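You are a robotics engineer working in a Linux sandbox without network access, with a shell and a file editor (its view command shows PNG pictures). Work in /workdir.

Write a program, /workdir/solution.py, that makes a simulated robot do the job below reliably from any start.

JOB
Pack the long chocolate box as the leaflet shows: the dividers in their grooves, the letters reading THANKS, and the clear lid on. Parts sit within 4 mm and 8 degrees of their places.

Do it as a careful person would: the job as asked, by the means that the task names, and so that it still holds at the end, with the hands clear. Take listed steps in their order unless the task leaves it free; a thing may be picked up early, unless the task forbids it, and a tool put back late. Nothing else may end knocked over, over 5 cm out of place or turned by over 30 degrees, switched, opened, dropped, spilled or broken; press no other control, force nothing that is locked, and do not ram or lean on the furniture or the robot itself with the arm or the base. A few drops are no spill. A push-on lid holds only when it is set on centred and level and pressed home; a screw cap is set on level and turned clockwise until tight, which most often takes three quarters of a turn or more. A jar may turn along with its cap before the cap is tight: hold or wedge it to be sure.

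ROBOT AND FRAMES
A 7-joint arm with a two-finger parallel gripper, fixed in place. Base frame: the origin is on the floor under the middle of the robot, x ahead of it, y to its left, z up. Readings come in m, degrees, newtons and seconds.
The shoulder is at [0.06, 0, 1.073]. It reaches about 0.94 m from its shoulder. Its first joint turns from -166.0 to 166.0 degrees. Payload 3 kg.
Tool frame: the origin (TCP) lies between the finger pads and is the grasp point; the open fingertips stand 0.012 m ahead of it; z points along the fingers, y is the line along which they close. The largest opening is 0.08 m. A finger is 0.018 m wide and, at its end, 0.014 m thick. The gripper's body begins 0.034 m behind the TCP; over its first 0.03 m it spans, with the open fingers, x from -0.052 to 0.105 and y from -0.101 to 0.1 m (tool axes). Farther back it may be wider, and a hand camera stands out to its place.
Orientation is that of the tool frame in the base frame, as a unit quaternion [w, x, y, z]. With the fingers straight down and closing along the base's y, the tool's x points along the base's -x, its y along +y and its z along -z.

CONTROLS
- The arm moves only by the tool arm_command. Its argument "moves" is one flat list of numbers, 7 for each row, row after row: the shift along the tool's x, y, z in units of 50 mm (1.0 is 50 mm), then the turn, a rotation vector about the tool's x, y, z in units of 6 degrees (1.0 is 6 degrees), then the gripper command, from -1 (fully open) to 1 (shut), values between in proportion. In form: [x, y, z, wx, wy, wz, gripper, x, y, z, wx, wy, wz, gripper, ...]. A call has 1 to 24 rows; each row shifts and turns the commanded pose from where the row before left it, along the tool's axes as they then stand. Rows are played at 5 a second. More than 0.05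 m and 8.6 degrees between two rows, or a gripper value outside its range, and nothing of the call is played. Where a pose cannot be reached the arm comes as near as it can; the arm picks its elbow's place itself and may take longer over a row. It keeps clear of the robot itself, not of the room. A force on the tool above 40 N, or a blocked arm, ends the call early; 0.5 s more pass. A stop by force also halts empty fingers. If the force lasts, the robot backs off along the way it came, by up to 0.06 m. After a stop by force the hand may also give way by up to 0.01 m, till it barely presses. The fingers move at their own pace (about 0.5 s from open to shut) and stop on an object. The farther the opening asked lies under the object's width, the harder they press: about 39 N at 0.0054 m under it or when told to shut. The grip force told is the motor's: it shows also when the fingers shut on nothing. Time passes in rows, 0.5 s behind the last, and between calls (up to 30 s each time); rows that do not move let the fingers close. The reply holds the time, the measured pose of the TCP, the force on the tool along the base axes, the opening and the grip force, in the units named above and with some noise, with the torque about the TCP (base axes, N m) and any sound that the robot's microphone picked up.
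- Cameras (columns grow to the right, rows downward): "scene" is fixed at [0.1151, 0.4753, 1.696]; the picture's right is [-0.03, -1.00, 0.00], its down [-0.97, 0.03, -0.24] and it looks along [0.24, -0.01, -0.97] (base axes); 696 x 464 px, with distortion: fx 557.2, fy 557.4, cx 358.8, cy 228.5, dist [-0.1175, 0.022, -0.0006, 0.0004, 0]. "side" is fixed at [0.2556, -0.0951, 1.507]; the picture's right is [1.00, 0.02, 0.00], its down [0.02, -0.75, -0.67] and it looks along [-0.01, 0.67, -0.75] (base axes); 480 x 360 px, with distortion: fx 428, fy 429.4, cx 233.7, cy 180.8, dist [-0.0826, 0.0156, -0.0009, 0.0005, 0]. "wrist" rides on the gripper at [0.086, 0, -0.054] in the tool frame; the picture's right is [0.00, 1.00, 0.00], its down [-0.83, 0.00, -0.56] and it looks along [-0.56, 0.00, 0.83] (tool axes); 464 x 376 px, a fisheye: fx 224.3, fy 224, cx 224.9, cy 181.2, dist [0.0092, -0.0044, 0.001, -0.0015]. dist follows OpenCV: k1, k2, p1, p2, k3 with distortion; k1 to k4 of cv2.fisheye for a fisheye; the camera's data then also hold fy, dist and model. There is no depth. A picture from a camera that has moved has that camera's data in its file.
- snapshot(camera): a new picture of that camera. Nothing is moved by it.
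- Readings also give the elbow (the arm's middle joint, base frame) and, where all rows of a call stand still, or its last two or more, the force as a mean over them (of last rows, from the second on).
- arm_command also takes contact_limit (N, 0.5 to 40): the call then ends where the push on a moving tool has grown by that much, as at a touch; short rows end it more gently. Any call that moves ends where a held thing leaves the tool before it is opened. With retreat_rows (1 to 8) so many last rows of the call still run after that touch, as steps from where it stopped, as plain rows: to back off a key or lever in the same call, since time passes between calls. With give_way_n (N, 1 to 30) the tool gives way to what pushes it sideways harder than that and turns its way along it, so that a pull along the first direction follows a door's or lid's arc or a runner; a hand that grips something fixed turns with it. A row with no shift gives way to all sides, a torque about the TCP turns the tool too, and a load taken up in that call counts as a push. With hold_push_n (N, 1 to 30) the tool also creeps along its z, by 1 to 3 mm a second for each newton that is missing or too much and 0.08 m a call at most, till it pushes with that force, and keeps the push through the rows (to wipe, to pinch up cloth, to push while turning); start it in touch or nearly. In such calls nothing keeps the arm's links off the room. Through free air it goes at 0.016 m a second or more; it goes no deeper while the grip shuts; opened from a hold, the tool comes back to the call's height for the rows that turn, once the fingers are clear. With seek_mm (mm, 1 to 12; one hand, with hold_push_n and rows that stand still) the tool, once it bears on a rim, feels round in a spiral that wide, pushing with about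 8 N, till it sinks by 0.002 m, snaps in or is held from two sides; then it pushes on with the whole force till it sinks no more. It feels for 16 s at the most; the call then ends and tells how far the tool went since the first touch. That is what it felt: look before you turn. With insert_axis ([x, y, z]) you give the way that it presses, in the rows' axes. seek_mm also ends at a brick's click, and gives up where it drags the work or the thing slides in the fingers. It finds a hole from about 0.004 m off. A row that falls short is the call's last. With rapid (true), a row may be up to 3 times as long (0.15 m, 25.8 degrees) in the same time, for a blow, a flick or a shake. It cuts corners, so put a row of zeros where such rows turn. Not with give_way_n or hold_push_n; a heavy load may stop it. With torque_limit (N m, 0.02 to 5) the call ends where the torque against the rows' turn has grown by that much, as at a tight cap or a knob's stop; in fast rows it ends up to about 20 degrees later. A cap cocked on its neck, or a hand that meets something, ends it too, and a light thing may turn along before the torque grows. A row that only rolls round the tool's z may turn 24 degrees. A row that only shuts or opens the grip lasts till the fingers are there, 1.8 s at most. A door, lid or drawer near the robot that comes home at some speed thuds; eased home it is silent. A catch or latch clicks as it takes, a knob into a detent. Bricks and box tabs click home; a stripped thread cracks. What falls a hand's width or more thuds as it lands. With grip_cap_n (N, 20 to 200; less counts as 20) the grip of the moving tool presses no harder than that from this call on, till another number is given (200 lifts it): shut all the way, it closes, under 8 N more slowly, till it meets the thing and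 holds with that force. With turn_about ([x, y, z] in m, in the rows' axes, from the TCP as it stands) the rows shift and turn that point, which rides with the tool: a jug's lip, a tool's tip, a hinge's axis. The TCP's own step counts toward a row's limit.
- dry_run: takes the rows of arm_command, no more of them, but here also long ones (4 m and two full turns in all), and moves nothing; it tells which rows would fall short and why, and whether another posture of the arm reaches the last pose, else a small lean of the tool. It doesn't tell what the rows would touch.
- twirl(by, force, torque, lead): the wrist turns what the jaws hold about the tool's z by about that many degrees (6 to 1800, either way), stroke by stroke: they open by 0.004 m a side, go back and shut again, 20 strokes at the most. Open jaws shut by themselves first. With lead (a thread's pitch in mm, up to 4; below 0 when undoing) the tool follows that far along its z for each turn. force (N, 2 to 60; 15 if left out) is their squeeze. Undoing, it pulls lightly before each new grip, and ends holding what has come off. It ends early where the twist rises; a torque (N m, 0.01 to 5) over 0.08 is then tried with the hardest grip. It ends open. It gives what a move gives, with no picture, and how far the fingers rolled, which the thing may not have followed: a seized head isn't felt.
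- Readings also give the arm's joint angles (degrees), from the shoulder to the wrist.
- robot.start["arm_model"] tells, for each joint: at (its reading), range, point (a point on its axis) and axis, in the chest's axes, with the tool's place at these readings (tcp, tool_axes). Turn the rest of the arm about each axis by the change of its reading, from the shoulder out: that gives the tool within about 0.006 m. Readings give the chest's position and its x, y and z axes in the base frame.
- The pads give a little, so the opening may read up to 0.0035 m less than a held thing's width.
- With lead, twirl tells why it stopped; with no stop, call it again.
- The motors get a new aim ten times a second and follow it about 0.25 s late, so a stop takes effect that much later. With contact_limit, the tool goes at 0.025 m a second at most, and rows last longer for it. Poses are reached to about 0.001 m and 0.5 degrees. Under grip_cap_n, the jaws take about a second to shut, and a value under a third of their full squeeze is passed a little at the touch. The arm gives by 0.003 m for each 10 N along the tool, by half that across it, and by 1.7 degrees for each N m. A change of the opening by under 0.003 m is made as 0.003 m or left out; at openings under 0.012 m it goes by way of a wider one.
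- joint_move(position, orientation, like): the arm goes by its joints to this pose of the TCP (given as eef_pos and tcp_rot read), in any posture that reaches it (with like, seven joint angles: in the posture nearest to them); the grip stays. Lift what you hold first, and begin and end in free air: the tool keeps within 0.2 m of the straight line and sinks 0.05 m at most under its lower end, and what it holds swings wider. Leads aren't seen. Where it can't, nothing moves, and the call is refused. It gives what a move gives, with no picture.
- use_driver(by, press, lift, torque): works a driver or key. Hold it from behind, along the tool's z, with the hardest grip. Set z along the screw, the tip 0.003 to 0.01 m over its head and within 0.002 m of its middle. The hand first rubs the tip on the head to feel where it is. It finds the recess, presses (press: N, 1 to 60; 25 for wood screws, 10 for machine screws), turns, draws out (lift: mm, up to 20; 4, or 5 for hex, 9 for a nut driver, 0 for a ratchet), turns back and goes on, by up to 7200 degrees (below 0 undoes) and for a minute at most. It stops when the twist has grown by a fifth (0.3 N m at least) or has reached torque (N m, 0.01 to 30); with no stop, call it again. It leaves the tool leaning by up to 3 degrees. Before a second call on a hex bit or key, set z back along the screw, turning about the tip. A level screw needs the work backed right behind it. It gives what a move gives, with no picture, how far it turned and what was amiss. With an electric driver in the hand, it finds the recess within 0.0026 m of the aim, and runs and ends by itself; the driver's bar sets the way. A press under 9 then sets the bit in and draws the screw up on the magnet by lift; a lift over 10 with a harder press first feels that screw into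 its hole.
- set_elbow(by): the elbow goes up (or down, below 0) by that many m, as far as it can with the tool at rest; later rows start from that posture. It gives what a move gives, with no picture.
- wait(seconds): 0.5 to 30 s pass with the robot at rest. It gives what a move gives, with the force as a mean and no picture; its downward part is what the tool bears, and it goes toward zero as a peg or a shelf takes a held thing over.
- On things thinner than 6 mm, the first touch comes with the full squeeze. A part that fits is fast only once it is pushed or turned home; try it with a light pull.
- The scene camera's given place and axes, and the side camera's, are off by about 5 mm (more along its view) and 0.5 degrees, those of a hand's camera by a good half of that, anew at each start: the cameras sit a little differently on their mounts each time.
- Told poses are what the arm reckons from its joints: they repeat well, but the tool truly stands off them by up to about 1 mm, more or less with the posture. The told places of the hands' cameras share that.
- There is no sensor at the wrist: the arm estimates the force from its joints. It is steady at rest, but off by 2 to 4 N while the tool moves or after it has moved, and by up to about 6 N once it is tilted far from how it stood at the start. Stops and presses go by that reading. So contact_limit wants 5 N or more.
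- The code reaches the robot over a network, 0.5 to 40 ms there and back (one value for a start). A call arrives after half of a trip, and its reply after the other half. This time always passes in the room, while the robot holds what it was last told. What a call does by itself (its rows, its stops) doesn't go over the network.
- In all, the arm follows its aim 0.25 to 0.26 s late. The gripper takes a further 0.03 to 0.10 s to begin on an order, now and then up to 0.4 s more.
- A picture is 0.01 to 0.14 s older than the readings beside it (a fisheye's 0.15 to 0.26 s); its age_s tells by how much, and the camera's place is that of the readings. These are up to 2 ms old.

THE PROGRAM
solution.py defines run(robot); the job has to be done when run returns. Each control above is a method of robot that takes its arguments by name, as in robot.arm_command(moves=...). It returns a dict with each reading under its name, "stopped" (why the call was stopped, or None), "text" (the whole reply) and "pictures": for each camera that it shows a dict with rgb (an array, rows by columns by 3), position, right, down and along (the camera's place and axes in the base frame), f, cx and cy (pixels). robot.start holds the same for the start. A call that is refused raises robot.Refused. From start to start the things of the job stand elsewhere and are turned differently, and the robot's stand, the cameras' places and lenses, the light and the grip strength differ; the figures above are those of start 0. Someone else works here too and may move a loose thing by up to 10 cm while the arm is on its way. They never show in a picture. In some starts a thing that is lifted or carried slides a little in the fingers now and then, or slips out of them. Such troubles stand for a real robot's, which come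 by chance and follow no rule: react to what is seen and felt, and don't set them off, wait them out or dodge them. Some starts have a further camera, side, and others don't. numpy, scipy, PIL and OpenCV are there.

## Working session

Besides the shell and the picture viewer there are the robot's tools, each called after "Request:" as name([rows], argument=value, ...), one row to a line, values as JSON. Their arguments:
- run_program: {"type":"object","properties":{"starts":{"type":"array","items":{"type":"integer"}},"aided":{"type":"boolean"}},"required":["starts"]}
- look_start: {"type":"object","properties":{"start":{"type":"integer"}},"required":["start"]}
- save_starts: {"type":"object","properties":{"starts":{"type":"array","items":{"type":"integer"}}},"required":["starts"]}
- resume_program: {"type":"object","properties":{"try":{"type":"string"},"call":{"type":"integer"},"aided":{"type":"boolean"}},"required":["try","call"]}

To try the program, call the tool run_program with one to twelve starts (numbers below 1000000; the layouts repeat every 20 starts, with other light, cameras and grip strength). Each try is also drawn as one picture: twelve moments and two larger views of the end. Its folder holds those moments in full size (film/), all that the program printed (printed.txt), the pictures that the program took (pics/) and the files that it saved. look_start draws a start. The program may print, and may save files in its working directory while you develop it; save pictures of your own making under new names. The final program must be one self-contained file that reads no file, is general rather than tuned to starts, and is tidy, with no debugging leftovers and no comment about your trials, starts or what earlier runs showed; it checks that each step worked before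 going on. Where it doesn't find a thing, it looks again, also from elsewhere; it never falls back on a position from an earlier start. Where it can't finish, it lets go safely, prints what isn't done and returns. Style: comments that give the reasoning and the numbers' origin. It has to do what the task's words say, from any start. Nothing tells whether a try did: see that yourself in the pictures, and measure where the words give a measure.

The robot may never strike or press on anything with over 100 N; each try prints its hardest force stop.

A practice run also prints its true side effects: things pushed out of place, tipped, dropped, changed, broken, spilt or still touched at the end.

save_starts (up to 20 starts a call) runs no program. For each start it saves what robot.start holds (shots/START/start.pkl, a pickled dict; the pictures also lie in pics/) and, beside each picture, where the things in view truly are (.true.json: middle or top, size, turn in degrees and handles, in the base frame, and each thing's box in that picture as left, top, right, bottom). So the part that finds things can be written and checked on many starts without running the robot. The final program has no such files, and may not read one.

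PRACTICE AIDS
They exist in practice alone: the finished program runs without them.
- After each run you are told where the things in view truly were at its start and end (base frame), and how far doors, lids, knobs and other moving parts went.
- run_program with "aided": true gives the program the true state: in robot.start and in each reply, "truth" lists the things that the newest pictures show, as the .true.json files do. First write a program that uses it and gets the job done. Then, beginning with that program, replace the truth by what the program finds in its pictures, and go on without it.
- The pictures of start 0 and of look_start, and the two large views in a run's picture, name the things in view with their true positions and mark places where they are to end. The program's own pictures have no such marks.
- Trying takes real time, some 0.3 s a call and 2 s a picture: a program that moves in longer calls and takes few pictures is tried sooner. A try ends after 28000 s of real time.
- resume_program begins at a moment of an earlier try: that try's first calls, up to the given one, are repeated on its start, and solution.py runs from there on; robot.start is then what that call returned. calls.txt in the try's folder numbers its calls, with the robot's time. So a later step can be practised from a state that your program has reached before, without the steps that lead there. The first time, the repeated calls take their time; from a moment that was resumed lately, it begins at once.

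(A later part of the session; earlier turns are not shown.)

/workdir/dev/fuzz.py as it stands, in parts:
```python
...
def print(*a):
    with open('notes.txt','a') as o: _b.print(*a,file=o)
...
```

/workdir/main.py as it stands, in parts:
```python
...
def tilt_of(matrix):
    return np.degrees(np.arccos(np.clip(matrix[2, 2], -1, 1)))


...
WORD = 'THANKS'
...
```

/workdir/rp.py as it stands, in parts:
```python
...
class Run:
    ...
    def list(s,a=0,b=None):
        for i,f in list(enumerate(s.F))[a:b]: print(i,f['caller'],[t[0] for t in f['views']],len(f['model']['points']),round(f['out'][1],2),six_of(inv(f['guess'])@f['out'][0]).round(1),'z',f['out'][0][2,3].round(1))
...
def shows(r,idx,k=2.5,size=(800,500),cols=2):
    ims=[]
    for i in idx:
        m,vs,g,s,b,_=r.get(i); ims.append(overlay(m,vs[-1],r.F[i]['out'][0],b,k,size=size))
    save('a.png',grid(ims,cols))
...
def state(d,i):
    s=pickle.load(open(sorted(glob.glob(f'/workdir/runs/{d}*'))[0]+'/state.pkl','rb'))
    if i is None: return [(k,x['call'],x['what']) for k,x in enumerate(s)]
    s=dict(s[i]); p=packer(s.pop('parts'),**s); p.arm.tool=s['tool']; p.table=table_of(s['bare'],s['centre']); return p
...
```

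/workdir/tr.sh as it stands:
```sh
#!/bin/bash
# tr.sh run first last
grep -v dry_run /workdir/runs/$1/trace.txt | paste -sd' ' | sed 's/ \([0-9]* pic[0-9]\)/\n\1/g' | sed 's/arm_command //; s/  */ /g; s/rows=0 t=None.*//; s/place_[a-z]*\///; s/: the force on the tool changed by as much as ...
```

Request:
run_program(starts=[0,1,2,3,4,5,8,109,115,117,118,119])

```text
start 0: the program ran to its end; ended at 613 s after 468 calls; force stops 0; side effects: none; picture: runs/068_start0/film.png
truly, at the start (base frame, m): long chocolate box middle [0.326, 0.519, 0.729], turned -64.0 degrees; card divider middle [0.198, 0.667, 0.743], turned -55.0 degrees; card divider middle [0.228, 0.687, 0.743], turned -55.0 degrees; card divider middle [0.257, 0.708, 0.743], turned -55.0 degrees; card divider middle [0.287, 0.728, 0.743], turned -55.0 degrees; card divider middle [0.316, 0.749, 0.743], turned -55.0 degrees; pink letter chocolate middle [0.316, 0.373, 0.732], turned 110.0 degrees; yellow letter chocolate middle [0.376, 0.279, 0.732], turned 66.0 degrees; green letter chocolate middle [0.336, 0.316, 0.732], turned 141.0 degrees; blue letter chocolate middle [0.167, 0.514, 0.732], turned 32.0 degrees; orange letter chocolate middle [0.463, 0.32, 0.74], turned 57.0 degrees; purple letter chocolate middle [0.57, 0.499, 0.732], turned -90.0 degrees; clear chocolate box lid middle [0.433, 0.598, 0.736], turned -39.0 degrees
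truly, at the end (base frame, m): long chocolate box middle [0.332, 0.518, 0.729], turned -65.0 degrees; card divider middle [0.301, 0.582, 0.737], turned -155.0 degrees; card divider middle [0.317, 0.55, 0.737], turned -155.0 degrees; card divider middle [0.332, 0.518, 0.737], turned -155.0 degrees; card divider middle [0.348, 0.486, 0.737], turned -155.0 degrees; card divider middle [0.362, 0.453, 0.737], turned -155.0 degrees; pink letter chocolate middle [0.294, 0.598, 0.736], turned -65.0 degrees; yellow letter chocolate middle [0.309, 0.566, 0.736], turned 115.0 degrees; green letter chocolate middle [0.325, 0.533, 0.736], turned -64.0 degrees; blue letter chocolate middle [0.34, 0.501, 0.736], turned -64.0 degrees; orange letter chocolate middle [0.354, 0.47, 0.736], turned -65.0 degrees; purple letter chocolate middle [0.371, 0.438, 0.736], turned -65.0 degrees; clear chocolate box lid middle [0.331, 0.518, 0.74], turned -65.0 degrees; divider rack middle [0.257, 0.707, 0.729], turned -56.0 degrees; setting board middle [0.502, 0.368, 0.724], turned -45.0 degrees; chocolate leaflet middle [0.528, 0.737, 0.853], turned -46.0 degrees
truly, parts that move: top small-parts cabinet drawer slides from 0 (shut) to 315 (open) mm: 0 at the start, 0 to 0 on the way, 0 at the end
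moved lid (65, -61, 7) call 36
slide rack [ 15. -30.   0.] hold [733.  74.  15. 320.  -0.  -0.] call 142
    T off [-0.4 -1.2 -0.7] 0
    H off [ 0.   0.8 -0.7] 0
    S off [-1.7  1.6 -4. ] -2
slide lid [  0. -22.   0.] hold [744.  56.  33. 175. -10.  -0.] call 439
The box is packed.

start 1: the program ran to its end; ended at 534 s after 437 calls; force stops 0; side effects: none; picture: runs/068_start1/film.png
truly, at the start (base frame, m): long chocolate box middle [0.374, 0.546, 0.729], turned -46.0 degrees; card divider middle [0.146, 0.606, 0.743], turned -25.0 degrees; card divider middle [0.161, 0.639, 0.743], turned -25.0 degrees; card divider middle [0.177, 0.671, 0.743], turned -25.0 degrees; card divider middle [0.192, 0.704, 0.743], turned -25.0 degrees; card divider middle [0.207, 0.736, 0.743], turned -25.0 degrees; pink letter chocolate middle [0.549, 0.302, 0.737], turned 141.0 degrees; yellow letter chocolate middle [0.44, 0.615, 0.732], turned -50.0 degrees; green letter chocolate middle [0.331, 0.331, 0.732], turned -80.0 degrees; blue letter chocolate middle [0.26, 0.374, 0.732], turned 18.0 degrees; orange letter chocolate middle [0.482, 0.429, 0.74], turned 62.0 degrees; purple letter chocolate middle [0.531, 0.534, 0.732], turned -119.0 degrees; clear chocolate box lid middle [0.272, 0.478, 0.736], turned 134.0 degrees; divider rack middle [0.177, 0.671, 0.729], turned -25.0 degrees; setting board middle [0.501, 0.367, 0.724], turned -48.0 degrees
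truly, at the end (base frame, m): long chocolate box middle [0.377, 0.546, 0.729], turned -46.0 degrees; card divider middle [0.328, 0.597, 0.737], turned -136.0 degrees; card divider middle [0.353, 0.572, 0.737], turned -136.0 degrees; card divider middle [0.377, 0.546, 0.737], turned -136.0 degrees; card divider middle [0.402, 0.52, 0.737], turned -136.0 degrees; card divider middle [0.427, 0.495, 0.737], turned -136.0 degrees; pink letter chocolate middle [0.316, 0.609, 0.736], turned -45.0 degrees; yellow letter chocolate middle [0.34, 0.585, 0.736], turned -46.0 degrees; green letter chocolate middle [0.365, 0.559, 0.736], turned -45.0 degrees; blue letter chocolate middle [0.39, 0.534, 0.736], turned -45.0 degrees; orange letter chocolate middle [0.414, 0.507, 0.736], turned -45.0 degrees; purple letter chocolate middle [0.44, 0.482, 0.736], turned -46.0 degrees; clear chocolate box lid middle [0.377, 0.546, 0.74], turned 134.0 degrees; setting board middle [0.501, 0.367, 0.724], turned -48.0 degrees; divider rack middle [0.176, 0.67, 0.729], turned -25.0 degrees; chocolate leaflet middle [0.541, 0.719, 0.853], turned -46.0 degrees
truly, parts that move: top small-parts cabinet drawer slides from 0 (shut) to 315 (open) mm: 0 at the start, 0 to 0 on the way, 0 at the end
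moved S (43, -67, -72) call 54
Trouble: there is no way to move the H.
slide H [ 0.  0. 12.] hold [723.  58.  39. 146.  -0.  -0.] call 243
    H off [-0.4 -0.8  0. ] -3
    H off [ 1.6  2.8 -0.7] 16
    S off [0.5 1.3 0. ] -3
The box is packed.

start 2: the program ran to its end; ended at 506 s after 409 calls; force stops 0; side effects: none; picture: runs/068_start2/film.png
truly, at the start (base frame, m): long chocolate box middle [0.061, 0.703, 0.729], turned 57.0 degrees; card divider middle [0.105, 0.545, 0.743], turned -32.0 degrees; card divider middle [0.124, 0.576, 0.743], turned -32.0 degrees; card divider middle [0.144, 0.606, 0.743], turned -32.0 degrees; card divider middle [0.163, 0.637, 0.743], turned -32.0 degrees; card divider middle [0.182, 0.667, 0.743], turned -32.0 degrees; pink letter chocolate middle [0.232, 0.572, 0.732], turned 83.0 degrees; yellow letter chocolate middle [0.45, 0.281, 0.738], turned 99.0 degrees; green letter chocolate middle [0.312, 0.5, 0.732], turned 11.0 degrees; blue letter chocolate middle [0.268, 0.378, 0.732], turned -72.0 degrees; orange letter chocolate middle [0.231, 0.429, 0.732], turned 36.0 degrees; purple letter chocolate middle [0.547, 0.508, 0.732], turned -171.0 degrees; clear chocolate box lid middle [0.363, 0.622, 0.736], turned -42.0 degrees; setting board middle [0.431, 0.368, 0.724], turned -45.0 degrees; sealed wafer carton middle [0.754, 0.165, 0.791], turned -60.0 degrees
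truly, at the end (base frame, m): long chocolate box middle [0.062, 0.708, 0.729], turned 57.0 degrees; card divider middle [0.1, 0.768, 0.737], turned -33.0 degrees; card divider middle [0.081, 0.738, 0.737], turned -33.0 degrees; card divider middle [0.062, 0.708, 0.737], turned -33.0 degrees; card divider middle [0.043, 0.678, 0.737], turned -33.0 degrees; card divider middle [0.024, 0.648, 0.737], turned -33.0 degrees; pink letter chocolate middle [0.11, 0.782, 0.736], turned -122.0 degrees; yellow letter chocolate middle [0.092, 0.753, 0.736], turned -122.0 degrees; green letter chocolate middle [0.072, 0.723, 0.736], turned -122.0 degrees; blue letter chocolate middle [0.053, 0.693, 0.736], turned -123.0 degrees; orange letter chocolate middle [0.034, 0.664, 0.736], turned -122.0 degrees; purple letter chocolate middle [0.014, 0.633, 0.736], turned -123.0 degrees; clear chocolate box lid middle [0.062, 0.708, 0.74], turned 57.0 degrees; divider rack middle [0.143, 0.605, 0.729], turned -33.0 degrees; chocolate leaflet middle [0.434, 0.758, 0.853], turned -46.0 degrees
truly, parts that move: top small-parts cabinet drawer slides from 0 (shut) to 315 (open) mm: 0 at the start, 0 to 0 on the way, 0 at the end
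moved lid (149, -61, 5) call 42
    S off [-0.   0.1 -0.7] 1
slide lid [  0. -30.   0.] hold [702.  58.  33. 170. -10.   0.] call 370
Trouble: the lid is not to be seen.
The box is packed.

start 3: the program ran to its end; ended at 566 s after 466 calls; force stops 1, the hardest at 40 N; side effects: none; picture: runs/068_start3/film.png
truly, at the start (base frame, m): long chocolate box middle [0.333, 0.165, 0.729], turned -87.0 degrees; card divider middle [0.279, 0.33, 0.743], turned -86.0 degrees; card divider middle [0.315, 0.332, 0.743], turned -86.0 degrees; card divider middle [0.351, 0.335, 0.743], turned -86.0 degrees; card divider middle [0.387, 0.337, 0.743], turned -86.0 degrees; card divider middle [0.423, 0.339, 0.743], turned -86.0 degrees; pink letter chocolate middle [0.396, -0.18, 0.736], turned 174.0 degrees; yellow letter chocolate middle [0.36, -0.017, 0.736], turned -90.0 degrees; green letter chocolate middle [0.424, 0.069, 0.732], turned -21.0 degrees; blue letter chocolate middle [0.456, 0.006, 0.732], turned -167.0 degrees; orange letter chocolate middle [0.291, -0.025, 0.732], turned -74.0 degrees; purple letter chocolate middle [0.262, 0.029, 0.732], turned 77.0 degrees; clear chocolate box lid middle [0.55, 0.151, 0.736], turned -87.0 degrees; chocolate leaflet middle [0.699, 0.12, 0.853], turned -90.0 degrees; setting board middle [0.43, -0.102, 0.724], turned -93.0 degrees; divider rack middle [0.351, 0.335, 0.729], turned -86.0 degrees
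truly, at the end (base frame, m): long chocolate box middle [0.344, 0.163, 0.729], turned -86.0 degrees; card divider middle [0.338, 0.234, 0.737], turned -176.0 degrees; card divider middle [0.341, 0.198, 0.737], turned -176.0 degrees; card divider middle [0.344, 0.163, 0.737], turned -176.0 degrees; card divider middle [0.346, 0.127, 0.737], turned -176.0 degrees; card divider middle [0.349, 0.092, 0.737], turned -176.0 degrees; pink letter chocolate middle [0.337, 0.251, 0.736], turned -86.0 degrees; yellow letter chocolate middle [0.341, 0.215, 0.736], turned -86.0 degrees; green letter chocolate middle [0.343, 0.18, 0.736], turned -85.0 degrees; blue letter chocolate middle [0.346, 0.145, 0.736], turned -85.0 degrees; orange letter chocolate middle [0.349, 0.11, 0.736], turned -86.0 degrees; purple letter chocolate middle [0.351, 0.074, 0.736], turned 94.0 degrees; clear chocolate box lid middle [0.344, 0.163, 0.74], turned -85.0 degrees; divider rack middle [0.35, 0.334, 0.729], turned -86.0 degrees; chocolate leaflet middle [0.699, 0.12, 0.853], turned -90.0 degrees; setting board middle [0.43, -0.102, 0.724], turned -93.0 degrees
truly, parts that move: top small-parts cabinet drawer slides from 0 (shut) to 315 (open) mm: 0 at the start, 0 to 0 on the way, 0 at the end
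Trouble: the arm stopped: stopped in row 3: the force on the tool passed its limit at 40 N (the readings are from after the stop); the commanded pose is now the measured one.
    K off [ 0.2  0.  -0.7] 0
Trouble: the arm fell short.
    S off [-0.4  0.1 -0.7] 0
slide lid [  0. -30.   0.] hold [548.  16.  33. 167. -10.   0.] call 437
The box is packed.

start 4: the program ran to its end; ended at 556 s after 460 calls; force stops 0; side effects: none; picture: runs/068_start4/film.png
truly, at the start (base frame, m): long chocolate box middle [0.419, 0.15, 0.729], turned -42.0 degrees; card divider middle [0.391, 0.324, 0.743], turned -92.0 degrees; card divider middle [0.427, 0.323, 0.743], turned -92.0 degrees; card divider middle [0.463, 0.322, 0.743], turned -92.0 degrees; card divider middle [0.499, 0.32, 0.743], turned -92.0 degrees; card divider middle [0.535, 0.319, 0.743], turned -92.0 degrees; pink letter chocolate middle [0.522, -0.034, 0.732], turned -86.0 degrees; yellow letter chocolate middle [0.396, -0.227, 0.737], turned 162.0 degrees; green letter chocolate middle [0.33, -0.177, 0.732], turned -90.0 degrees; blue letter chocolate middle [0.595, -0.068, 0.732], turned 64.0 degrees; orange letter chocolate middle [0.409, 0.013, 0.732], turned 148.0 degrees; purple letter chocolate middle [0.446, -0.111, 0.74], turned -152.0 degrees; clear chocolate box lid middle [0.589, 0.09, 0.736], turned -90.0 degrees; divider rack middle [0.463, 0.322, 0.729], turned -92.0 degrees
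truly, at the end (base frame, m): long chocolate box middle [0.424, 0.151, 0.729], turned -42.0 degrees; card divider middle [0.371, 0.198, 0.737], turned -132.0 degrees; card divider middle [0.397, 0.174, 0.737], turned -132.0 degrees; card divider middle [0.424, 0.15, 0.737], turned -132.0 degrees; card divider middle [0.451, 0.127, 0.737], turned -132.0 degrees; card divider middle [0.477, 0.103, 0.737], turned -132.0 degrees; pink letter chocolate middle [0.358, 0.21, 0.736], turned -42.0 degrees; yellow letter chocolate middle [0.384, 0.186, 0.736], turned -41.0 degrees; green letter chocolate middle [0.411, 0.162, 0.736], turned -41.0 degrees; blue letter chocolate middle [0.438, 0.139, 0.736], turned 138.0 degrees; orange letter chocolate middle [0.463, 0.116, 0.736], turned -42.0 degrees; purple letter chocolate middle [0.49, 0.091, 0.736], turned -42.0 degrees; clear chocolate box lid middle [0.423, 0.15, 0.74], turned -42.0 degrees; divider rack middle [0.465, 0.321, 0.729], turned -92.0 degrees; chocolate leaflet middle [0.745, 0.056, 0.853], turned -92.0 degrees; setting board middle [0.465, -0.145, 0.724], turned -90.0 degrees
truly, parts that move: top small-parts cabinet drawer slides from 0 (shut) to 315 (open) mm: 0 at the start, 0 to 0 on the way, 0 at the end
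moved T (106, -87, 7) call 41
Trouble: there is no way to move the T.
slide T [  0. -15.   0.] hold [501.  -5.  39. 279.  -0.  -0.] call 190
    T off [-0.2  0.1 -0. ] 0
    N off [-0.7 -0.3 -0. ] 1
    N off [ 1.  -0.2 -0.7] 1
Trouble: the part slipped out of the fingers.
slide lid [  0. -22.   0.] hold [572.   9.  33. 171. -10.  -0.] call 431
The box is packed.

start 5: the program ran to its end; ended at 490 s after 412 calls; force stops 0; side effects: none; picture: runs/068_start5/film.png
truly, at the start (base frame, m): long chocolate box middle [0.394, -0.182, 0.729], turned -65.0 degrees; card divider middle [0.523, -0.041, 0.743], turned -149.0 degrees; card divider middle [0.541, -0.072, 0.743], turned -149.0 degrees; card divider middle [0.56, -0.102, 0.743], turned -149.0 degrees; card divider middle [0.579, -0.133, 0.743], turned -149.0 degrees; card divider middle [0.598, -0.164, 0.743], turned -149.0 degrees; pink letter chocolate middle [0.151, -0.29, 0.732], turned -153.0 degrees; yellow letter chocolate middle [0.177, -0.229, 0.732], turned -4.0 degrees; green letter chocolate middle [0.271, -0.244, 0.732], turned 60.0 degrees; blue letter chocolate middle [0.381, -0.494, 0.732], turned -7.0 degrees; orange letter chocolate middle [0.217, -0.464, 0.736], turned -140.0 degrees; purple letter chocolate middle [0.395, -0.327, 0.732], turned 138.0 degrees; clear chocolate box lid middle [0.505, -0.32, 0.736], turned -131.0 degrees; setting board middle [0.257, -0.391, 0.724], turned -134.0 degrees; sealed wafer carton middle [0.059, -0.719, 0.791], turned -149.0 degrees; chocolate leaflet middle [0.618, -0.443, 0.853], turned -135.0 degrees
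truly, at the end (base frame, m): long chocolate box middle [0.426, -0.129, 0.729], turned -66.0 degrees; card divider middle [0.396, -0.064, 0.737], turned -156.0 degrees; card divider middle [0.411, -0.096, 0.737], turned -156.0 degrees; card divider middle [0.425, -0.129, 0.737], turned -156.0 degrees; card divider middle [0.44, -0.162, 0.737], turned -156.0 degrees; card divider middle [0.455, -0.194, 0.737], turned -156.0 degrees; pink letter chocolate middle [0.39, -0.048, 0.736], turned -66.0 degrees; yellow letter chocolate middle [0.404, -0.08, 0.736], turned 114.0 degrees; green letter chocolate middle [0.419, -0.113, 0.736], turned -67.0 degrees; blue letter chocolate middle [0.433, -0.146, 0.736], turned 114.0 degrees; orange letter chocolate middle [0.447, -0.178, 0.736], turned -66.0 degrees; purple letter chocolate middle [0.462, -0.21, 0.736], turned 114.0 degrees; clear chocolate box lid middle [0.425, -0.129, 0.74], turned -66.0 degrees; divider rack middle [0.56, -0.101, 0.729], turned -149.0 degrees; chocolate leaflet middle [0.618, -0.443, 0.853], turned -135.0 degrees; setting board middle [0.256, -0.39, 0.724], turned -134.0 degrees
truly, parts that move: top small-parts cabinet drawer slides from 0 (shut) to 315 (open) mm: 0 at the start, 0 to 0 on the way, 0 at the end
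moved lid (75, -79, 4) call 42
Trouble: the box is not to be seen.
Trouble: the fingers met something on the way to the N.
    N off [-6.8 -0.7 -4.6] 19
The box is packed.

start 8: the program ran to its end; ended at 569 s after 465 calls; force stops 0; side effects: none; picture: runs/068_start8/film.png
truly, at the start (base frame, m): long chocolate box middle [0.735, 0.12, 0.729], turned -90.0 degrees; card divider middle [0.686, 0.36, 0.743], turned -100.0 degrees; card divider middle [0.722, 0.354, 0.743], turned -100.0 degrees; card divider middle [0.757, 0.347, 0.743], turned -100.0 degrees; card divider middle [0.793, 0.341, 0.743], turned -100.0 degrees; card divider middle [0.828, 0.335, 0.743], turned -100.0 degrees; pink letter chocolate middle [0.594, 0.125, 0.732], turned -167.0 degrees; yellow letter chocolate middle [0.658, 0.018, 0.732], turned -141.0 degrees; green letter chocolate middle [0.656, 0.158, 0.732], turned 71.0 degrees; blue letter chocolate middle [0.63, -0.107, 0.736], turned 114.0 degrees; orange letter chocolate middle [0.55, -0.025, 0.732], turned 123.0 degrees; purple letter chocolate middle [0.627, 0.216, 0.732], turned 113.0 degrees; clear chocolate box lid middle [0.812, 0.152, 0.736], turned -88.0 degrees
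truly, at the end (base frame, m): long chocolate box middle [0.737, 0.117, 0.729], turned -89.0 degrees; card divider middle [0.736, 0.188, 0.737], turned -179.0 degrees; card divider middle [0.737, 0.153, 0.737], turned -179.0 degrees; card divider middle [0.737, 0.117, 0.737], turned -179.0 degrees; card divider middle [0.738, 0.081, 0.737], turned -179.0 degrees; card divider middle [0.738, 0.046, 0.737], turned -179.0 degrees; pink letter chocolate middle [0.736, 0.206, 0.736], turned -89.0 degrees; yellow letter chocolate middle [0.736, 0.17, 0.736], turned -89.0 degrees; green letter chocolate middle [0.737, 0.135, 0.736], turned -88.0 degrees; blue letter chocolate middle [0.738, 0.098, 0.736], turned 90.0 degrees; orange letter chocolate middle [0.738, 0.064, 0.736], turned -89.0 degrees; purple letter chocolate middle [0.738, 0.028, 0.736], turned 91.0 degrees; clear chocolate box lid middle [0.737, 0.118, 0.74], turned -89.0 degrees; setting board middle [0.749, -0.097, 0.724], turned -87.0 degrees; divider rack middle [0.758, 0.348, 0.729], turned -100.0 degrees; chocolate leaflet middle [0.986, 0.181, 0.853], turned -91.0 degrees
moved T (23, -279, -76) call 47
slide rack [  0.   0. -24.] hold [779.  26.  15. 324.  -0.  -0.] call 165
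Trouble: there is no way to move the T.
    T off [ 0.3 -0.9 -0. ] 1
    A off [-0.6 -0.1 -0. ] 0
    A off [ 0.2 -0.1 -0.7] 0
    S off [-0.3  0.3  0. ] -1
The box is packed.

start 109: the program ran to its end; ended at 1097 s after 894 calls; force stops 0; side effects: none; picture: runs/068_start109/film.png
truly, at the start (base frame, m): long chocolate box middle [0.254, 0.562, 0.729], turned -51.0 degrees; card divider middle [0.021, 0.622, 0.743], turned -61.0 degrees; card divider middle [0.052, 0.639, 0.743], turned -61.0 degrees; card divider middle [0.084, 0.656, 0.743], turned -61.0 degrees; card divider middle [0.115, 0.674, 0.743], turned -61.0 degrees; card divider middle [0.147, 0.691, 0.743], turned -61.0 degrees; pink letter chocolate middle [0.631, 0.562, 0.732], turned 58.0 degrees; yellow letter chocolate middle [0.15, 0.459, 0.732], turned -134.0 degrees; green letter chocolate middle [0.484, 0.472, 0.74], turned 132.0 degrees; blue letter chocolate middle [0.277, 0.319, 0.732], turned 69.0 degrees; orange letter chocolate middle [0.231, 0.389, 0.732], turned 27.0 degrees; purple letter chocolate middle [0.441, 0.443, 0.74], turned 95.0 degrees; clear chocolate box lid middle [0.315, 0.629, 0.736], turned -40.0 degrees; divider rack middle [0.084, 0.656, 0.729], turned -61.0 degrees
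truly, at the end (base frame, m): long chocolate box middle [0.26, 0.563, 0.729], turned -50.0 degrees; card divider middle [0.214, 0.618, 0.737], turned -140.0 degrees; card divider middle [0.237, 0.591, 0.737], turned -140.0 degrees; card divider middle [0.26, 0.563, 0.737], turned 40.0 degrees; card divider middle [0.282, 0.536, 0.737], turned -140.0 degrees; card divider middle [0.305, 0.508, 0.737], turned -141.0 degrees; pink letter chocolate middle [0.203, 0.631, 0.736], turned -50.0 degrees; yellow letter chocolate middle [0.225, 0.605, 0.736], turned -50.0 degrees; green letter chocolate middle [0.249, 0.578, 0.736], turned -50.0 degrees; blue letter chocolate middle [0.271, 0.55, 0.736], turned 130.0 degrees; orange letter chocolate middle [0.294, 0.522, 0.736], turned -51.0 degrees; purple letter chocolate middle [0.317, 0.495, 0.736], turned -51.0 degrees; clear chocolate box lid middle [0.259, 0.563, 0.74], turned -50.0 degrees; divider rack middle [0.084, 0.654, 0.729], turned -62.0 degrees; chocolate leaflet middle [0.406, 0.767, 0.853], turned -49.0 degrees; setting board middle [0.452, 0.378, 0.724], turned -52.0 degrees
truly, parts that move: top small-parts cabinet drawer slides from 0 (shut) to 315 (open) mm: 0 at the start, 0 to 0 on the way, 0 at the end
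moved lid (133, -72, 9) call 43
Trouble: the part slipped out of the fingers.
    T off [ 2.1  5.3 -3.8] 1
    A off [ 0.8 -0.2 -0.7] 1
Trouble: the part slipped out of the fingers.
Trouble: the part slipped out of the fingers.
Trouble: the S is not to be seen.
Trouble: the S is not to be seen.
Trouble: the S is not to be seen.
Trouble: the S is not to be seen.
Trouble: the S is not to be seen.
Trouble: the S is not to be seen.
Trouble: the S is not to be seen.
Trouble: the S is not to be seen.
Trouble: the S is not to be seen.
    S off [-1.9  0.3 -0. ] -13
Trouble: the part slipped out of the fingers.
    S off [ 0.2  1.4 -5.7] 2
slide lid [-45.   0. -12.] hold [636.  61.  47. 168.   0.  -0.] call 865
The box is packed.

start 115: the program ran to its end; ended at 525 s after 426 calls; force stops 0; side effects: none; picture: runs/068_start115/film.png
truly, at the start (base frame, m): long chocolate box middle [0.297, 0.354, 0.729], turned 139.0 degrees; card divider middle [0.144, 0.644, 0.743], turned -32.0 degrees; card divider middle [0.163, 0.675, 0.743], turned -32.0 degrees; card divider middle [0.182, 0.705, 0.743], turned -32.0 degrees; card divider middle [0.201, 0.736, 0.743], turned -32.0 degrees; card divider middle [0.22, 0.767, 0.743], turned -32.0 degrees; pink letter chocolate middle [0.35, 0.494, 0.732], turned 130.0 degrees; yellow letter chocolate middle [0.35, 0.57, 0.732], turned 109.0 degrees; green letter chocolate middle [0.25, 0.516, 0.732], turned 123.0 degrees; blue letter chocolate middle [0.251, 0.601, 0.732], turned -30.0 degrees; orange letter chocolate middle [0.168, 0.527, 0.732], turned 174.0 degrees; purple letter chocolate middle [0.529, 0.423, 0.74], turned -137.0 degrees; clear chocolate box lid middle [0.411, 0.638, 0.736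], turned -42.0 degrees; divider rack middle [0.182, 0.705, 0.729], turned -32.0 degrees; setting board middle [0.48, 0.395, 0.724], turned -42.0 degrees
truly, at the end (base frame, m): long chocolate box middle [0.3, 0.354, 0.729], turned 139.0 degrees; card divider middle [0.246, 0.4, 0.737], turned -131.0 degrees; card divider middle [0.273, 0.377, 0.737], turned -131.0 degrees; card divider middle [0.3, 0.354, 0.737], turned -131.0 degrees; card divider middle [0.327, 0.331, 0.737], turned -131.0 degrees; card divider middle [0.354, 0.307, 0.737], turned -131.0 degrees; pink letter chocolate middle [0.233, 0.411, 0.736], turned -41.0 degrees; yellow letter chocolate middle [0.259, 0.389, 0.736], turned 140.0 degrees; green letter chocolate middle [0.287, 0.365, 0.736], turned -40.0 degrees; blue letter chocolate middle [0.313, 0.342, 0.736], turned -41.0 degrees; orange letter chocolate middle [0.341, 0.32, 0.736], turned -41.0 degrees; purple letter chocolate middle [0.368, 0.297, 0.736], turned -41.0 degrees; clear chocolate box lid middle [0.299, 0.354, 0.74], turned -40.0 degrees; setting board middle [0.48, 0.395, 0.724], turned -42.0 degrees; divider rack middle [0.182, 0.707, 0.729], turned -32.0 degrees
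moved N (-37, -222, -165) call 42
    T off [ 0.2  0.2 -0.7] -1
    A off [-0.2  0.  -0.7] 0
slide lid [  0. -30.   0.] hold [764.  60.  33. 168. -10.  -0.] call 397
The box is packed.

start 117: the program ran to its end; ended at 521 s after 421 calls; force stops 0; side effects: none; picture: runs/068_start117/film.png
truly, at the start (base frame, m): long chocolate box middle [0.375, 0.427, 0.729], turned 52.0 degrees; card divider middle [0.158, 0.615, 0.743], turned -77.0 degrees; card divider middle [0.193, 0.624, 0.743], turned -77.0 degrees; card divider middle [0.228, 0.632, 0.743], turned -77.0 degrees; card divider middle [0.263, 0.64, 0.743], turned -77.0 degrees; card divider middle [0.298, 0.649, 0.743], turned -77.0 degrees; pink letter chocolate middle [0.472, 0.329, 0.74], turned 0.0 degrees; yellow letter chocolate middle [0.435, 0.232, 0.732], turned 124.0 degrees; green letter chocolate middle [0.36, 0.539, 0.732], turned 117.0 degrees; blue letter chocolate middle [0.664, 0.439, 0.732], turned -121.0 degrees; orange letter chocolate middle [0.611, 0.47, 0.732], turned -17.0 degrees; purple letter chocolate middle [0.267, 0.489, 0.732], turned -144.0 degrees; clear chocolate box lid middle [0.442, 0.612, 0.736], turned -45.0 degrees
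truly, at the end (base frame, m): long chocolate box middle [0.374, 0.426, 0.729], turned 51.0 degrees; card divider middle [0.418, 0.482, 0.737], turned -39.0 degrees; card divider middle [0.396, 0.454, 0.737], turned -39.0 degrees; card divider middle [0.374, 0.426, 0.737], turned -39.0 degrees; card divider middle [0.351, 0.398, 0.737], turned -39.0 degrees; card divider middle [0.329, 0.371, 0.737], turned -39.0 degrees; pink letter chocolate middle [0.43, 0.495, 0.736], turned -129.0 degrees; yellow letter chocolate middle [0.407, 0.467, 0.736], turned 51.0 degrees; green letter chocolate middle [0.385, 0.44, 0.736], turned -129.0 degrees; blue letter chocolate middle [0.362, 0.412, 0.736], turned -129.0 degrees; orange letter chocolate middle [0.34, 0.385, 0.736], turned -129.0 degrees; purple letter chocolate middle [0.318, 0.358, 0.736], turned -129.0 degrees; clear chocolate box lid middle [0.374, 0.427, 0.74], turned -129.0 degrees; divider rack middle [0.223, 0.631, 0.729], turned -76.0 degrees; setting board middle [0.502, 0.368, 0.724], turned -45.0 degrees; chocolate leaflet middle [0.565, 0.707, 0.853], turned -45.0 degrees
moved K (230, -52, 28) call 41
    N off [ 0.2  2.7 -0.7] 1
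    K off [-0.6  1.5 -0.7] 0
slide lid [  0. -22.   0.] hold [756.  57.  33. 168. -10.  -0.] call 392
The box is packed.

start 118: the program ran to its end; ended at 574 s after 479 calls; force stops 0; side effects: none; picture: runs/068_start118/film.png
truly, at the start (base frame, m): long chocolate box middle [0.331, 0.426, 0.729], turned -160.0 degrees; card divider middle [0.135, 0.627, 0.743], turned -33.0 degrees; card divider middle [0.155, 0.657, 0.743], turned -33.0 degrees; card divider middle [0.175, 0.688, 0.743], turned -33.0 degrees; card divider middle [0.194, 0.718, 0.743], turned -33.0 degrees; card divider middle [0.214, 0.748, 0.743], turned -33.0 degrees; pink letter chocolate middle [0.253, 0.291, 0.732], turned -20.0 degrees; yellow letter chocolate middle [0.63, 0.448, 0.732], turned 160.0 degrees; green letter chocolate middle [0.368, 0.217, 0.732], turned -112.0 degrees; blue letter chocolate middle [0.191, 0.46, 0.732], turned 106.0 degrees; orange letter chocolate middle [0.593, 0.409, 0.732], turned -129.0 degrees; purple letter chocolate middle [0.476, 0.231, 0.737], turned -44.0 degrees; clear chocolate box lid middle [0.407, 0.576, 0.736], turned -45.0 degrees; divider rack middle [0.175, 0.688, 0.729], turned -33.0 degrees
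truly, at the end (base frame, m): long chocolate box middle [0.332, 0.43, 0.729], turned -160.0 degrees; card divider middle [0.265, 0.405, 0.737], turned -70.0 degrees; card divider middle [0.298, 0.417, 0.737], turned -70.0 degrees; card divider middle [0.332, 0.429, 0.737], turned -70.0 degrees; card divider middle [0.365, 0.442, 0.737], turned -70.0 degrees; card divider middle [0.399, 0.455, 0.737], turned -70.0 degrees; pink letter chocolate middle [0.248, 0.398, 0.736], turned 20.0 degrees; yellow letter chocolate middle [0.283, 0.41, 0.736], turned -159.0 degrees; green letter chocolate middle [0.315, 0.423, 0.736], turned 20.0 degrees; blue letter chocolate middle [0.348, 0.436, 0.736], turned 20.0 degrees; orange letter chocolate middle [0.381, 0.448, 0.736], turned 20.0 degrees; purple letter chocolate middle [0.415, 0.461, 0.736], turned 20.0 degrees; clear chocolate box lid middle [0.332, 0.429, 0.74], turned 20.0 degrees; setting board middle [0.467, 0.332, 0.724], turned -45.0 degrees; divider rack middle [0.175, 0.687, 0.729], turned -33.0 degrees; chocolate leaflet middle [0.503, 0.686, 0.853], turned -47.0 degrees
moved K (232, -8, -82) call 41
Trouble: there is no way to move the H.
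slide H [-15.   0.   0.] hold [725.  38.  40. 256. -10.  -0.] call 225
    H off [-1.9 -0.3  0. ] 2
    K off [0.9 0.8 0. ] -2
    K off [-0.3  1.7 -0.7] 0
Trouble: the S did not go in.
slide lid [-15. -45.  24.] hold [670.  59.  47. 166.  -0.   0.] call 450
The box is packed.

start 119: the program ran to its end; ended at 446 s after 375 calls; force stops 0; side effects: none; picture: runs/068_start119/film.png
truly, at the start (base frame, m): long chocolate box middle [0.507, 0.18, 0.729], turned -90.0 degrees; card divider middle [0.494, 0.387, 0.743], turned -96.0 degrees; card divider middle [0.53, 0.383, 0.743], turned -96.0 degrees; card divider middle [0.565, 0.379, 0.743], turned -96.0 degrees; card divider middle [0.601, 0.375, 0.743], turned -96.0 degrees; card divider middle [0.637, 0.371, 0.743], turned -96.0 degrees; pink letter chocolate middle [0.435, 0.057, 0.732], turned 101.0 degrees; yellow letter chocolate middle [0.427, 0.254, 0.732], turned 167.0 degrees; green letter chocolate middle [0.639, -0.129, 0.739], turned -136.0 degrees; blue letter chocolate middle [0.612, 0.27, 0.732], turned 36.0 degrees; orange letter chocolate middle [0.588, 0.128, 0.732], turned -164.0 degrees; purple letter chocolate middle [0.583, 0.061, 0.732], turned -176.0 degrees; clear chocolate box lid middle [0.693, 0.173, 0.736], turned -90.0 degrees; setting board middle [0.55, -0.062, 0.724], turned -87.0 degrees
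truly, at the end (base frame, m): long chocolate box middle [0.512, 0.176, 0.729], turned -89.0 degrees; card divider middle [0.511, 0.247, 0.737], turned -179.0 degrees; card divider middle [0.511, 0.212, 0.737], turned -179.0 degrees; card divider middle [0.512, 0.176, 0.737], turned -179.0 degrees; card divider middle [0.513, 0.141, 0.737], turned -179.0 degrees; card divider middle [0.512, 0.105, 0.737], turned -179.0 degrees; pink letter chocolate middle [0.511, 0.265, 0.736], turned -89.0 degrees; yellow letter chocolate middle [0.511, 0.229, 0.736], turned 91.0 degrees; green letter chocolate middle [0.512, 0.193, 0.736], turned -88.0 degrees; blue letter chocolate middle [0.513, 0.158, 0.736], turned 91.0 degrees; orange letter chocolate middle [0.513, 0.123, 0.736], turned -89.0 degrees; purple letter chocolate middle [0.513, 0.087, 0.736], turned -89.0 degrees; clear chocolate box lid middle [0.511, 0.177, 0.74], turned -89.0 degrees; divider rack middle [0.565, 0.379, 0.729], turned -97.0 degrees; setting board middle [0.55, -0.062, 0.724], turned -87.0 degrees; chocolate leaflet middle [0.843, 0.158, 0.853], turned -91.0 degrees
truly, parts that move: top small-parts cabinet drawer slides from 0 (shut) to 315 (open) mm: 0 at the start, 0 to 0 on the way, 0 at the end
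moved lid (-37, -87, 1) call 41
slide lid [  0. -15.   0.] hold [678.  16.  32. 165.  -0.  -0.] call 346
The box is packed.
```

```bash
cd /workdir && ./tr.sh 068_start3 22 60 | cut -c1-200; grep -n "fell\|miss \[ *-\?[0-9][0-9]" runs/068_start3/trace.txt | head
```

```text
22 pic7 snapshot survey/survey/calibrate/look_from 
24 pic7 survey/ml/measure_letter/close_views/look_from/go rows=24 t=39.7 p=[0.3877, -0.0857, 0.8116] f=[0.5, 0.8, -0.4] w=0.0799 J5=[-108, -24, 108, 160, 63, 26, -58] 
25 pic7 survey/ml/measure_letter/close_views/look_from/go rows=4 t=41.0 p=[0.3354, -0.0836, 0.8106] f=[-0.1, 0.8, 1.4] w=0.0799 J5=[-97, -18, 100, 169, 67, 20, -57] miss [ 1.1 0.2 -0.6 -0. -0.1 -0.2]
26 pic8 snapshot survey/ml/measure_letter/close_views/look_from 
28 pic8 survey/ml/measure_letter/close_views/look_from/go rows=4 t=42.5 p=[0.3478, 0.0263, 0.8102] f=[0.5, -0.2, 2.0] w=0.0799 J5=[-75, -21, 100, 168, 70, 22, -36] miss [ 0.1 0.8 -0.2 0.2 -0. -0.1]
29 pic9 snapshot survey/ml/measure_letter/close_views/look_from 
31 pic9 survey/ml/measure_letter/close_views/look_from/go rows=3 t=44.1 p=[0.2946, -0.0281, 0.8107] f=[-0.2, 0.5, 1.0] w=0.0799 J5=[-77, -26, 90, 171, 53, 38, -38] miss [ 0.8 0.2 -0.5 -0.2 -0.2 -0. ]
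32 pic10 snapshot survey/ml/measure_letter/close_views/look_from 
34 pic10 survey/ml/measure_letter/close_views/look_from/go rows=4 t=45.6 p=[0.3015, 0.0817, 0.8098] f=[-1.5, 0.2, 0.9] w=0.0799 J5=[-60, -27, 93, 167, 58, 43, -21] miss [-0.3 0.2 0.1 -0.1 0.1 0.2]
35 pic11 snapshot survey/ml/measure_letter/close_views/look_from 
36 pic11 survey/set_opening rows=2 t=47.8 p=[0.3016, 0.0816, 0.8098] f=[-1.5, 0.2, 0.9] w=0.0041 J5=[-60, -27, 93, 167, 58, 43, -21] 
38 pic11 survey/go rows=4 t=49.1 p=[0.2913, -0.0251, 0.7947] f=[-2.6, 0.0, 1.9] w=0.0041 J5=[-96, -32, 107, 162, 43, 52, -36] miss [-0. -0.2 0.3 -0. 0.1 0.1]
39 pic11 survey/slide/descend rows=3 t=50.2 p=[0.291, -0.0249, 0.786] f=[-2.5, 0.5, 0.9] w=0.0041 J5=[-99, -33, 111, 161, 45, 51, -37] miss [0.4 0. 0.1 0.1 0. 0.1]
40 pic11 survey/slide/descend rows=6 t=51.9 p=[0.292, -0.0249, 0.7616] f=[-2.5, 0.6, 1.4] w=0.0041 J5=[-107, -36, 120, 160, 50, 48, -40] miss [-0.6 0. -0. 0.1 0. 0.1]
41 pic11 survey/slide rows=21 t=53.0 p=[0.2925, -0.025, 0.7602] f=[-1.8, -0.2, 1.4] w=0.0041 J5=[-107, -36, 121, 159, 50, 48, -40] stopped in row 3: the force on the tool passed its limit at 40 N (the
42 pic11 recover/survey/survey rows=2 t=53.9 p=[0.2918, -0.0248, 0.7923] f=[-1.5, 0.3, 0.7] w=0.0041 J5=[-97, -32, 108, 162, 43, 51, -36] miss [ 0.8 0.2 0.1 -0.1 -0. 0.1]
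44 pic11 recover/survey/survey/look_from/go/untwist rows=5 t=55.4 p=[0.2918, -0.025, 0.8417] f=[-1.5, 0.3, 1.7] w=0.0041 J5=[-79, -32, 86, 164, 36, 60, -33] miss [-0.1 -0.2 0.3 0.1 0. -0.1]
45 pic11 joint_move recover/survey/survey/look_from/go/untwist/untwist/straighten rows=0 t=58.5 p=[0.4078, -0.0376, 1.1002] f=[-0.2, 1.1, 0.1] w=0.0041 J5=[-8, -37, 1, 149, 1, 68, -1] 
47 pic11 recover/survey/survey/look_from/go rows=15 t=62.0 p=[0.301, 0.2949, 1.0302] f=[0.1, 1.1, 1.3] w=0.0041 J5=[18, -21, 28, 142, 15, 71, 12] miss [-0.9 -0.2 -0.5 -0.3 -0.1 0. ]
48 pic12 snapshot recover/survey/survey/look_from 
50 pic12 recover/survey/survey/look_from/go rows=5 t=63.6 p=[0.404, 0.1616, 1.0302] f=[-0.9, 1.4, 0.6] w=0.0041 J5=[8, -18, 16, 141, 5, 71, -4] miss [-0. -0.2 -0.2 -0. 0.2 0.2]
51 pic13 snapshot recover/survey/survey/look_from 
53 pic13 recover/survey/survey/look_from/go rows=5 t=65.1 p=[0.4399, -0.0029, 1.0304] f=[-0.7, 1.8, 1.3] w=0.0041 J5=[-2, -18, 4, 142, -5, 70, -21] miss [ 0.2 0. -0.4 0. 0.1 0.2]
54 pic14 snapshot recover/survey/survey/look_from 
55 pic14 survey/survey rows=2 t=70.7 p=[0.4398, -0.0023, 1.0303] f=[-0.5, 1.6, 1.3] w=0.0041 J5=[-2, -18, 4, 142, -5, 70, -21] miss [-0.2 0.6 0.1 0. 0. 0. ]
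57 pic14 survey/survey/look_from/go rows=15 t=74.2 p=[0.2999, 0.2942, 1.03] f=[-0.3, 0.2, 0.3] w=0.0041 J5=[20, -21, 27, 142, 15, 71, 12] miss [ 0.3 -0.3 0.1 0. -0.3 -0.3]
58 pic15 snapshot survey/survey/look_from 
60 pic15 survey/survey/look_from/go rows=5 t=75.8 p=[0.404, 0.161, 1.0304] f=[-1.0, 1.7, 0.8] w=0.0041 J5=[9, -18, 15, 141, 4, 71, -4] miss [ 0.3 -0.8 -0.3 -0.1 -0.1 0.1]
57:      miss [-49.4 -15.7 -26.6   0.1   0.    0.1]
```

```bash
cd /workdir && python - <<'E'
from rp import *
print(state('068_start109',None))
r=Run('068_start109')
for i,f in enumerate(r.F):
    if 'letter_pose' in f['caller'] or f['caller'].endswith('take_letter'):
        l=[n for n in f['model']['names'] if n in list(WORD)][0]
        if l=='S': print(i,l,f['caller'][-11:],[t[0] for t in f['views']],f['out'][0][:3,3].round(),round(tilt_of(f['out'][0])),round(f['out'][1],2))
E
grep "left the tool" runs/068_start109/trace.txt | cut -c1-220
```

```text
[(0, 0, ('survey',)), (1, 43, ('place_divider', 0)), (2, 67, ('place_divider', 1)), (3, 91, ('place_divider', 2)), (4, 241, ('place_divider', 3)), (5, 265, ('place_divider', 4)), (6, 292, ('place_letter', 'T')), (7, 344, ('place_letter', 'H')), (8, 373, ('place_letter', 'A')), (9, 424, ('place_letter', 'N')), (10, 453, ('place_letter', 'K')), (11, 506, ('place_letter', 'S')), (12, 770, ('place_letter', 'S')), (13, 855, ('place_lid',))]
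70 S letter_pose [10, 11] [441. 443.  20.] 2 0.91
242 S letter_pose [100, 101] [441. 444.  18.] 1 0.99
243 S take_letter [102] [442. 443.  20.] 0 0.84
244 S letter_pose [105, 106] [366. 507.  14.] 91 0.92
245 S letter_pose [105, 106, 107] [366. 507.  14.] 91 0.92
246 S letter_pose [105, 106, 107, 108] [366. 507.  14.] 91 0.84
247 S letter_pose [105, 106, 107, 108, 109] [366. 507.  14.] 91 0.83
248 S take_letter [110] [364. 508.  15.] 90 0.48
249 S letter_pose [113, 114] [365. 507.  13.] 91 0.96
250 S letter_pose [113, 114, 115] [365. 507.  14.] 90 0.87
251 S letter_pose [113, 114, 115, 116] [366. 507.  14.] 90 0.77
252 S letter_pose [113, 114, 115, 116, 117] [366. 507.  15.] 91 0.72
253 S take_letter [118] [364. 507.  15.] 90 0.46
254 S letter_pose [121, 122] [366. 507.  13.] 91 0.72
255 S letter_pose [121, 122, 123] [366. 507.  14.] 90 0.68
256 S letter_pose [121, 122, 123, 124] [366. 508.  14.] 89 0.66
257 S letter_pose [121, 122, 123, 124, 125] [366. 508.  14.] 92 0.67
258 S take_letter [126] [364. 508.  15.] 90 0.41
259 S letter_pose [129, 130] [366. 507.  14.] 91 0.95
260 S letter_pose [129, 130, 131] [366. 507.  14.] 91 0.88
261 S letter_pose [129, 130, 131, 132] [366. 507.  14.] 91 0.9
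262 S letter_pose [129, 130, 131, 132, 133] [366. 507.  14.] 91 0.86
263 S take_letter [134] [364. 508.  15.] 90 0.45
264 S letter_pose [137, 138] [365. 508.  15.] 91 0.94
265 S letter_pose [137, 138, 139] [365. 507.  15.] 91 0.93
266 S letter_pose [137, 138, 139, 140] [365. 508.  15.] 91 0.9
267 S letter_pose [137, 138, 139, 140, 141] [365. 507.  15.] 92 0.86
268 S take_letter [142] [364. 508.  15.] 90 0.41
269 S letter_pose [145, 146] [366. 507.  15.] 91 0.9
270 S letter_pose [145, 146, 147] [366. 507.  15.] 91 0.92
271 S letter_pose [145, 146, 147, 148] [366. 507.  14.] 91 0.81
272 S letter_pose [145, 146, 147, 148, 149] [366. 507.  14.] 91 0.83
273 S take_letter [150] [364. 508.  15.] 90 0.43
274 S letter_pose [153, 154] [366. 508.  16.] 91 0.9
275 S letter_pose [153, 154, 155] [366. 508.  16.] 91 0.82
276 S letter_pose [153, 154, 155, 156] [366. 508.  14.] 90 0.72
277 S letter_pose [153, 154, 155, 156, 157] [366. 508.  14.] 90 0.67
278 S take_letter [158] [364. 508.  15.] 90 0.41
279 S letter_pose [161, 162] [366. 507.  14.] 91 0.83
280 S letter_pose [161, 162, 163] [366. 507.  14.] 91 0.8
281 S letter_pose [161, 162, 163, 164] [366. 507.  14.] 91 0.82
282 S letter_pose [161, 162, 163, 164, 165] [366. 507.  14.] 92 0.79
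283 S take_letter [166] [364. 507.  15.] 90 0.46
284 S letter_pose [169, 170] [366. 507.  14.] 90 0.74
285 S letter_pose [169, 170, 171] [366. 507.  14.] 90 0.74
286 S letter_pose [169, 170, 171, 172] [366. 507.  14.] 90 0.77
287 S letter_pose [169, 170, 171, 172, 173] [366. 507.  14.] 90 0.75
288 S take_letter [174] [364. 507.  15.] 90 0.46
289 S letter_pose [175, 176] [364. 508.  14.] 91 0.78
290 S letter_pose [175, 176, 177] [364. 508.  14.] 91 0.61
291 S letter_pose [175, 176, 177, 178] [364. 508.  15.] 91 0.56
292 S letter_pose [175, 176, 177, 178, 179] [364. 508.  15.] 91 0.58
293 S take_letter [180] [366. 508.  15.] 90 0.98
294 S letter_pose [183, 184] [113. 572.  13.] 91 0.89
295 S take_letter [185] [112. 572.  15.] 90 0.88
296 S letter_pose [186, 187] [107. 575.  10.] 0 0.88
297 S take_letter [188] [108. 576.  12.] 0 0.88
101 pic22 arm_command place_divider/insert/look_over/look_from/go/move rows=11 t=126.4 p=[0.1461, 0.6456, 0.7954] f=[-0.7, -0.2, -0.6] w=0.0 J5=[80, 40, 2, 103, -2, 37, -13] stopped in row 3: the held thing left the tool
468 pic91 arm_command place_letter/fetch_letter/take_letter/lift/move rows=5 t=623.0 p=[0.2309, 0.3889, 0.7952] f=[0.0, 1.6, -1.0] w=0.014 J5=[27, 20, 32, 148, -36, 18, -115] stopped in row 5: the held thing left the too
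523 pic102 arm_command place_letter/insert/look_over/look_from/go/move rows=9 t=687.6 p=[0.3238, 0.5167, 0.7946] f=[0.7, 1.7, -1.3] w=0.0105 J5=[29, 38, 33, 118, -36, 34, -35] stopped in row 7: the held thing left the to
797 pic180 arm_command place_letter/fetch_letter/set_down/lower/go/move rows=22 t=976.0 p=[0.1586, 0.5396, 0.7954] f=[-2.0, 1.1, -1.1] w=0.0 J5=[54, 50, 43, 104, -66, 88, -19] stopped in row 22: the held thing left the t
```

```bash
cd /workdir && python - <<'E'
from rp import *
r=Run('068_start109')
shows(r,[248,258,293,249],k=3,size=(600,450))
E
cat dev/snap.py; grep -n "fell short\|falls short" runs/068_start3/trace.txt | cut -c1-300 | head -5; awk '/miss/{gsub(/[\[\]]/," "); if($2*$2+$3*$3+$4*$4>64) print prev"\n"$0} {prev=$0}' runs/068_start3/trace.txt | cut -c1-260; grep -n "def save" -A3 lib_dev.py
```

```text
def run(robot):
    print(robot.start['force'], robot.start['text'][:330])
    robot.snapshot(camera='wrist')
41 pic11 arm_command survey/slide/move rows=21 t=53.0 p=[0.2925, -0.025, 0.7602] f=[-1.8, -0.2, 1.4] w=0.0041 J5=[-107, -36, 121, 159, 50, 48, -40] stopped in row 3: the force on the tool passed its limit at 40 N (the readings are from after the stop); the com
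      miss  -49.4 -15.7 -26.6   0.1   0.    0.1 
363 pic78 arm_command place_letter/fetch_letter/take_letter/pick/descend/move rows=3 t=440.6 p=[0.2627, 0.029, 0.7863] f=[-1.6, 1.6, 0.5] w=0.0422 J5=[-85, 14, 76, 173, -24, 30, -151]   
      miss   -6.8  -0.2 -15.4   0.1  -0.2   0.1 
4:def save(name,im): cv2.imwrite('/workdir/v/'+name,cv2.cvtColor(np.ascontiguousarray(im).astype(np.uint8),cv2.COLOR_RGB2BGR))
5-def up(im,k): return cv2.resize(im,None,fx=k,fy=k,interpolation=cv2.INTER_CUBIC)
6-from scipy.spatial.transform import Rotation as Rot
7-def Rq(q): return Rot.from_quat([q[1],q[2],q[3],q[0]]).as_matrix()
```

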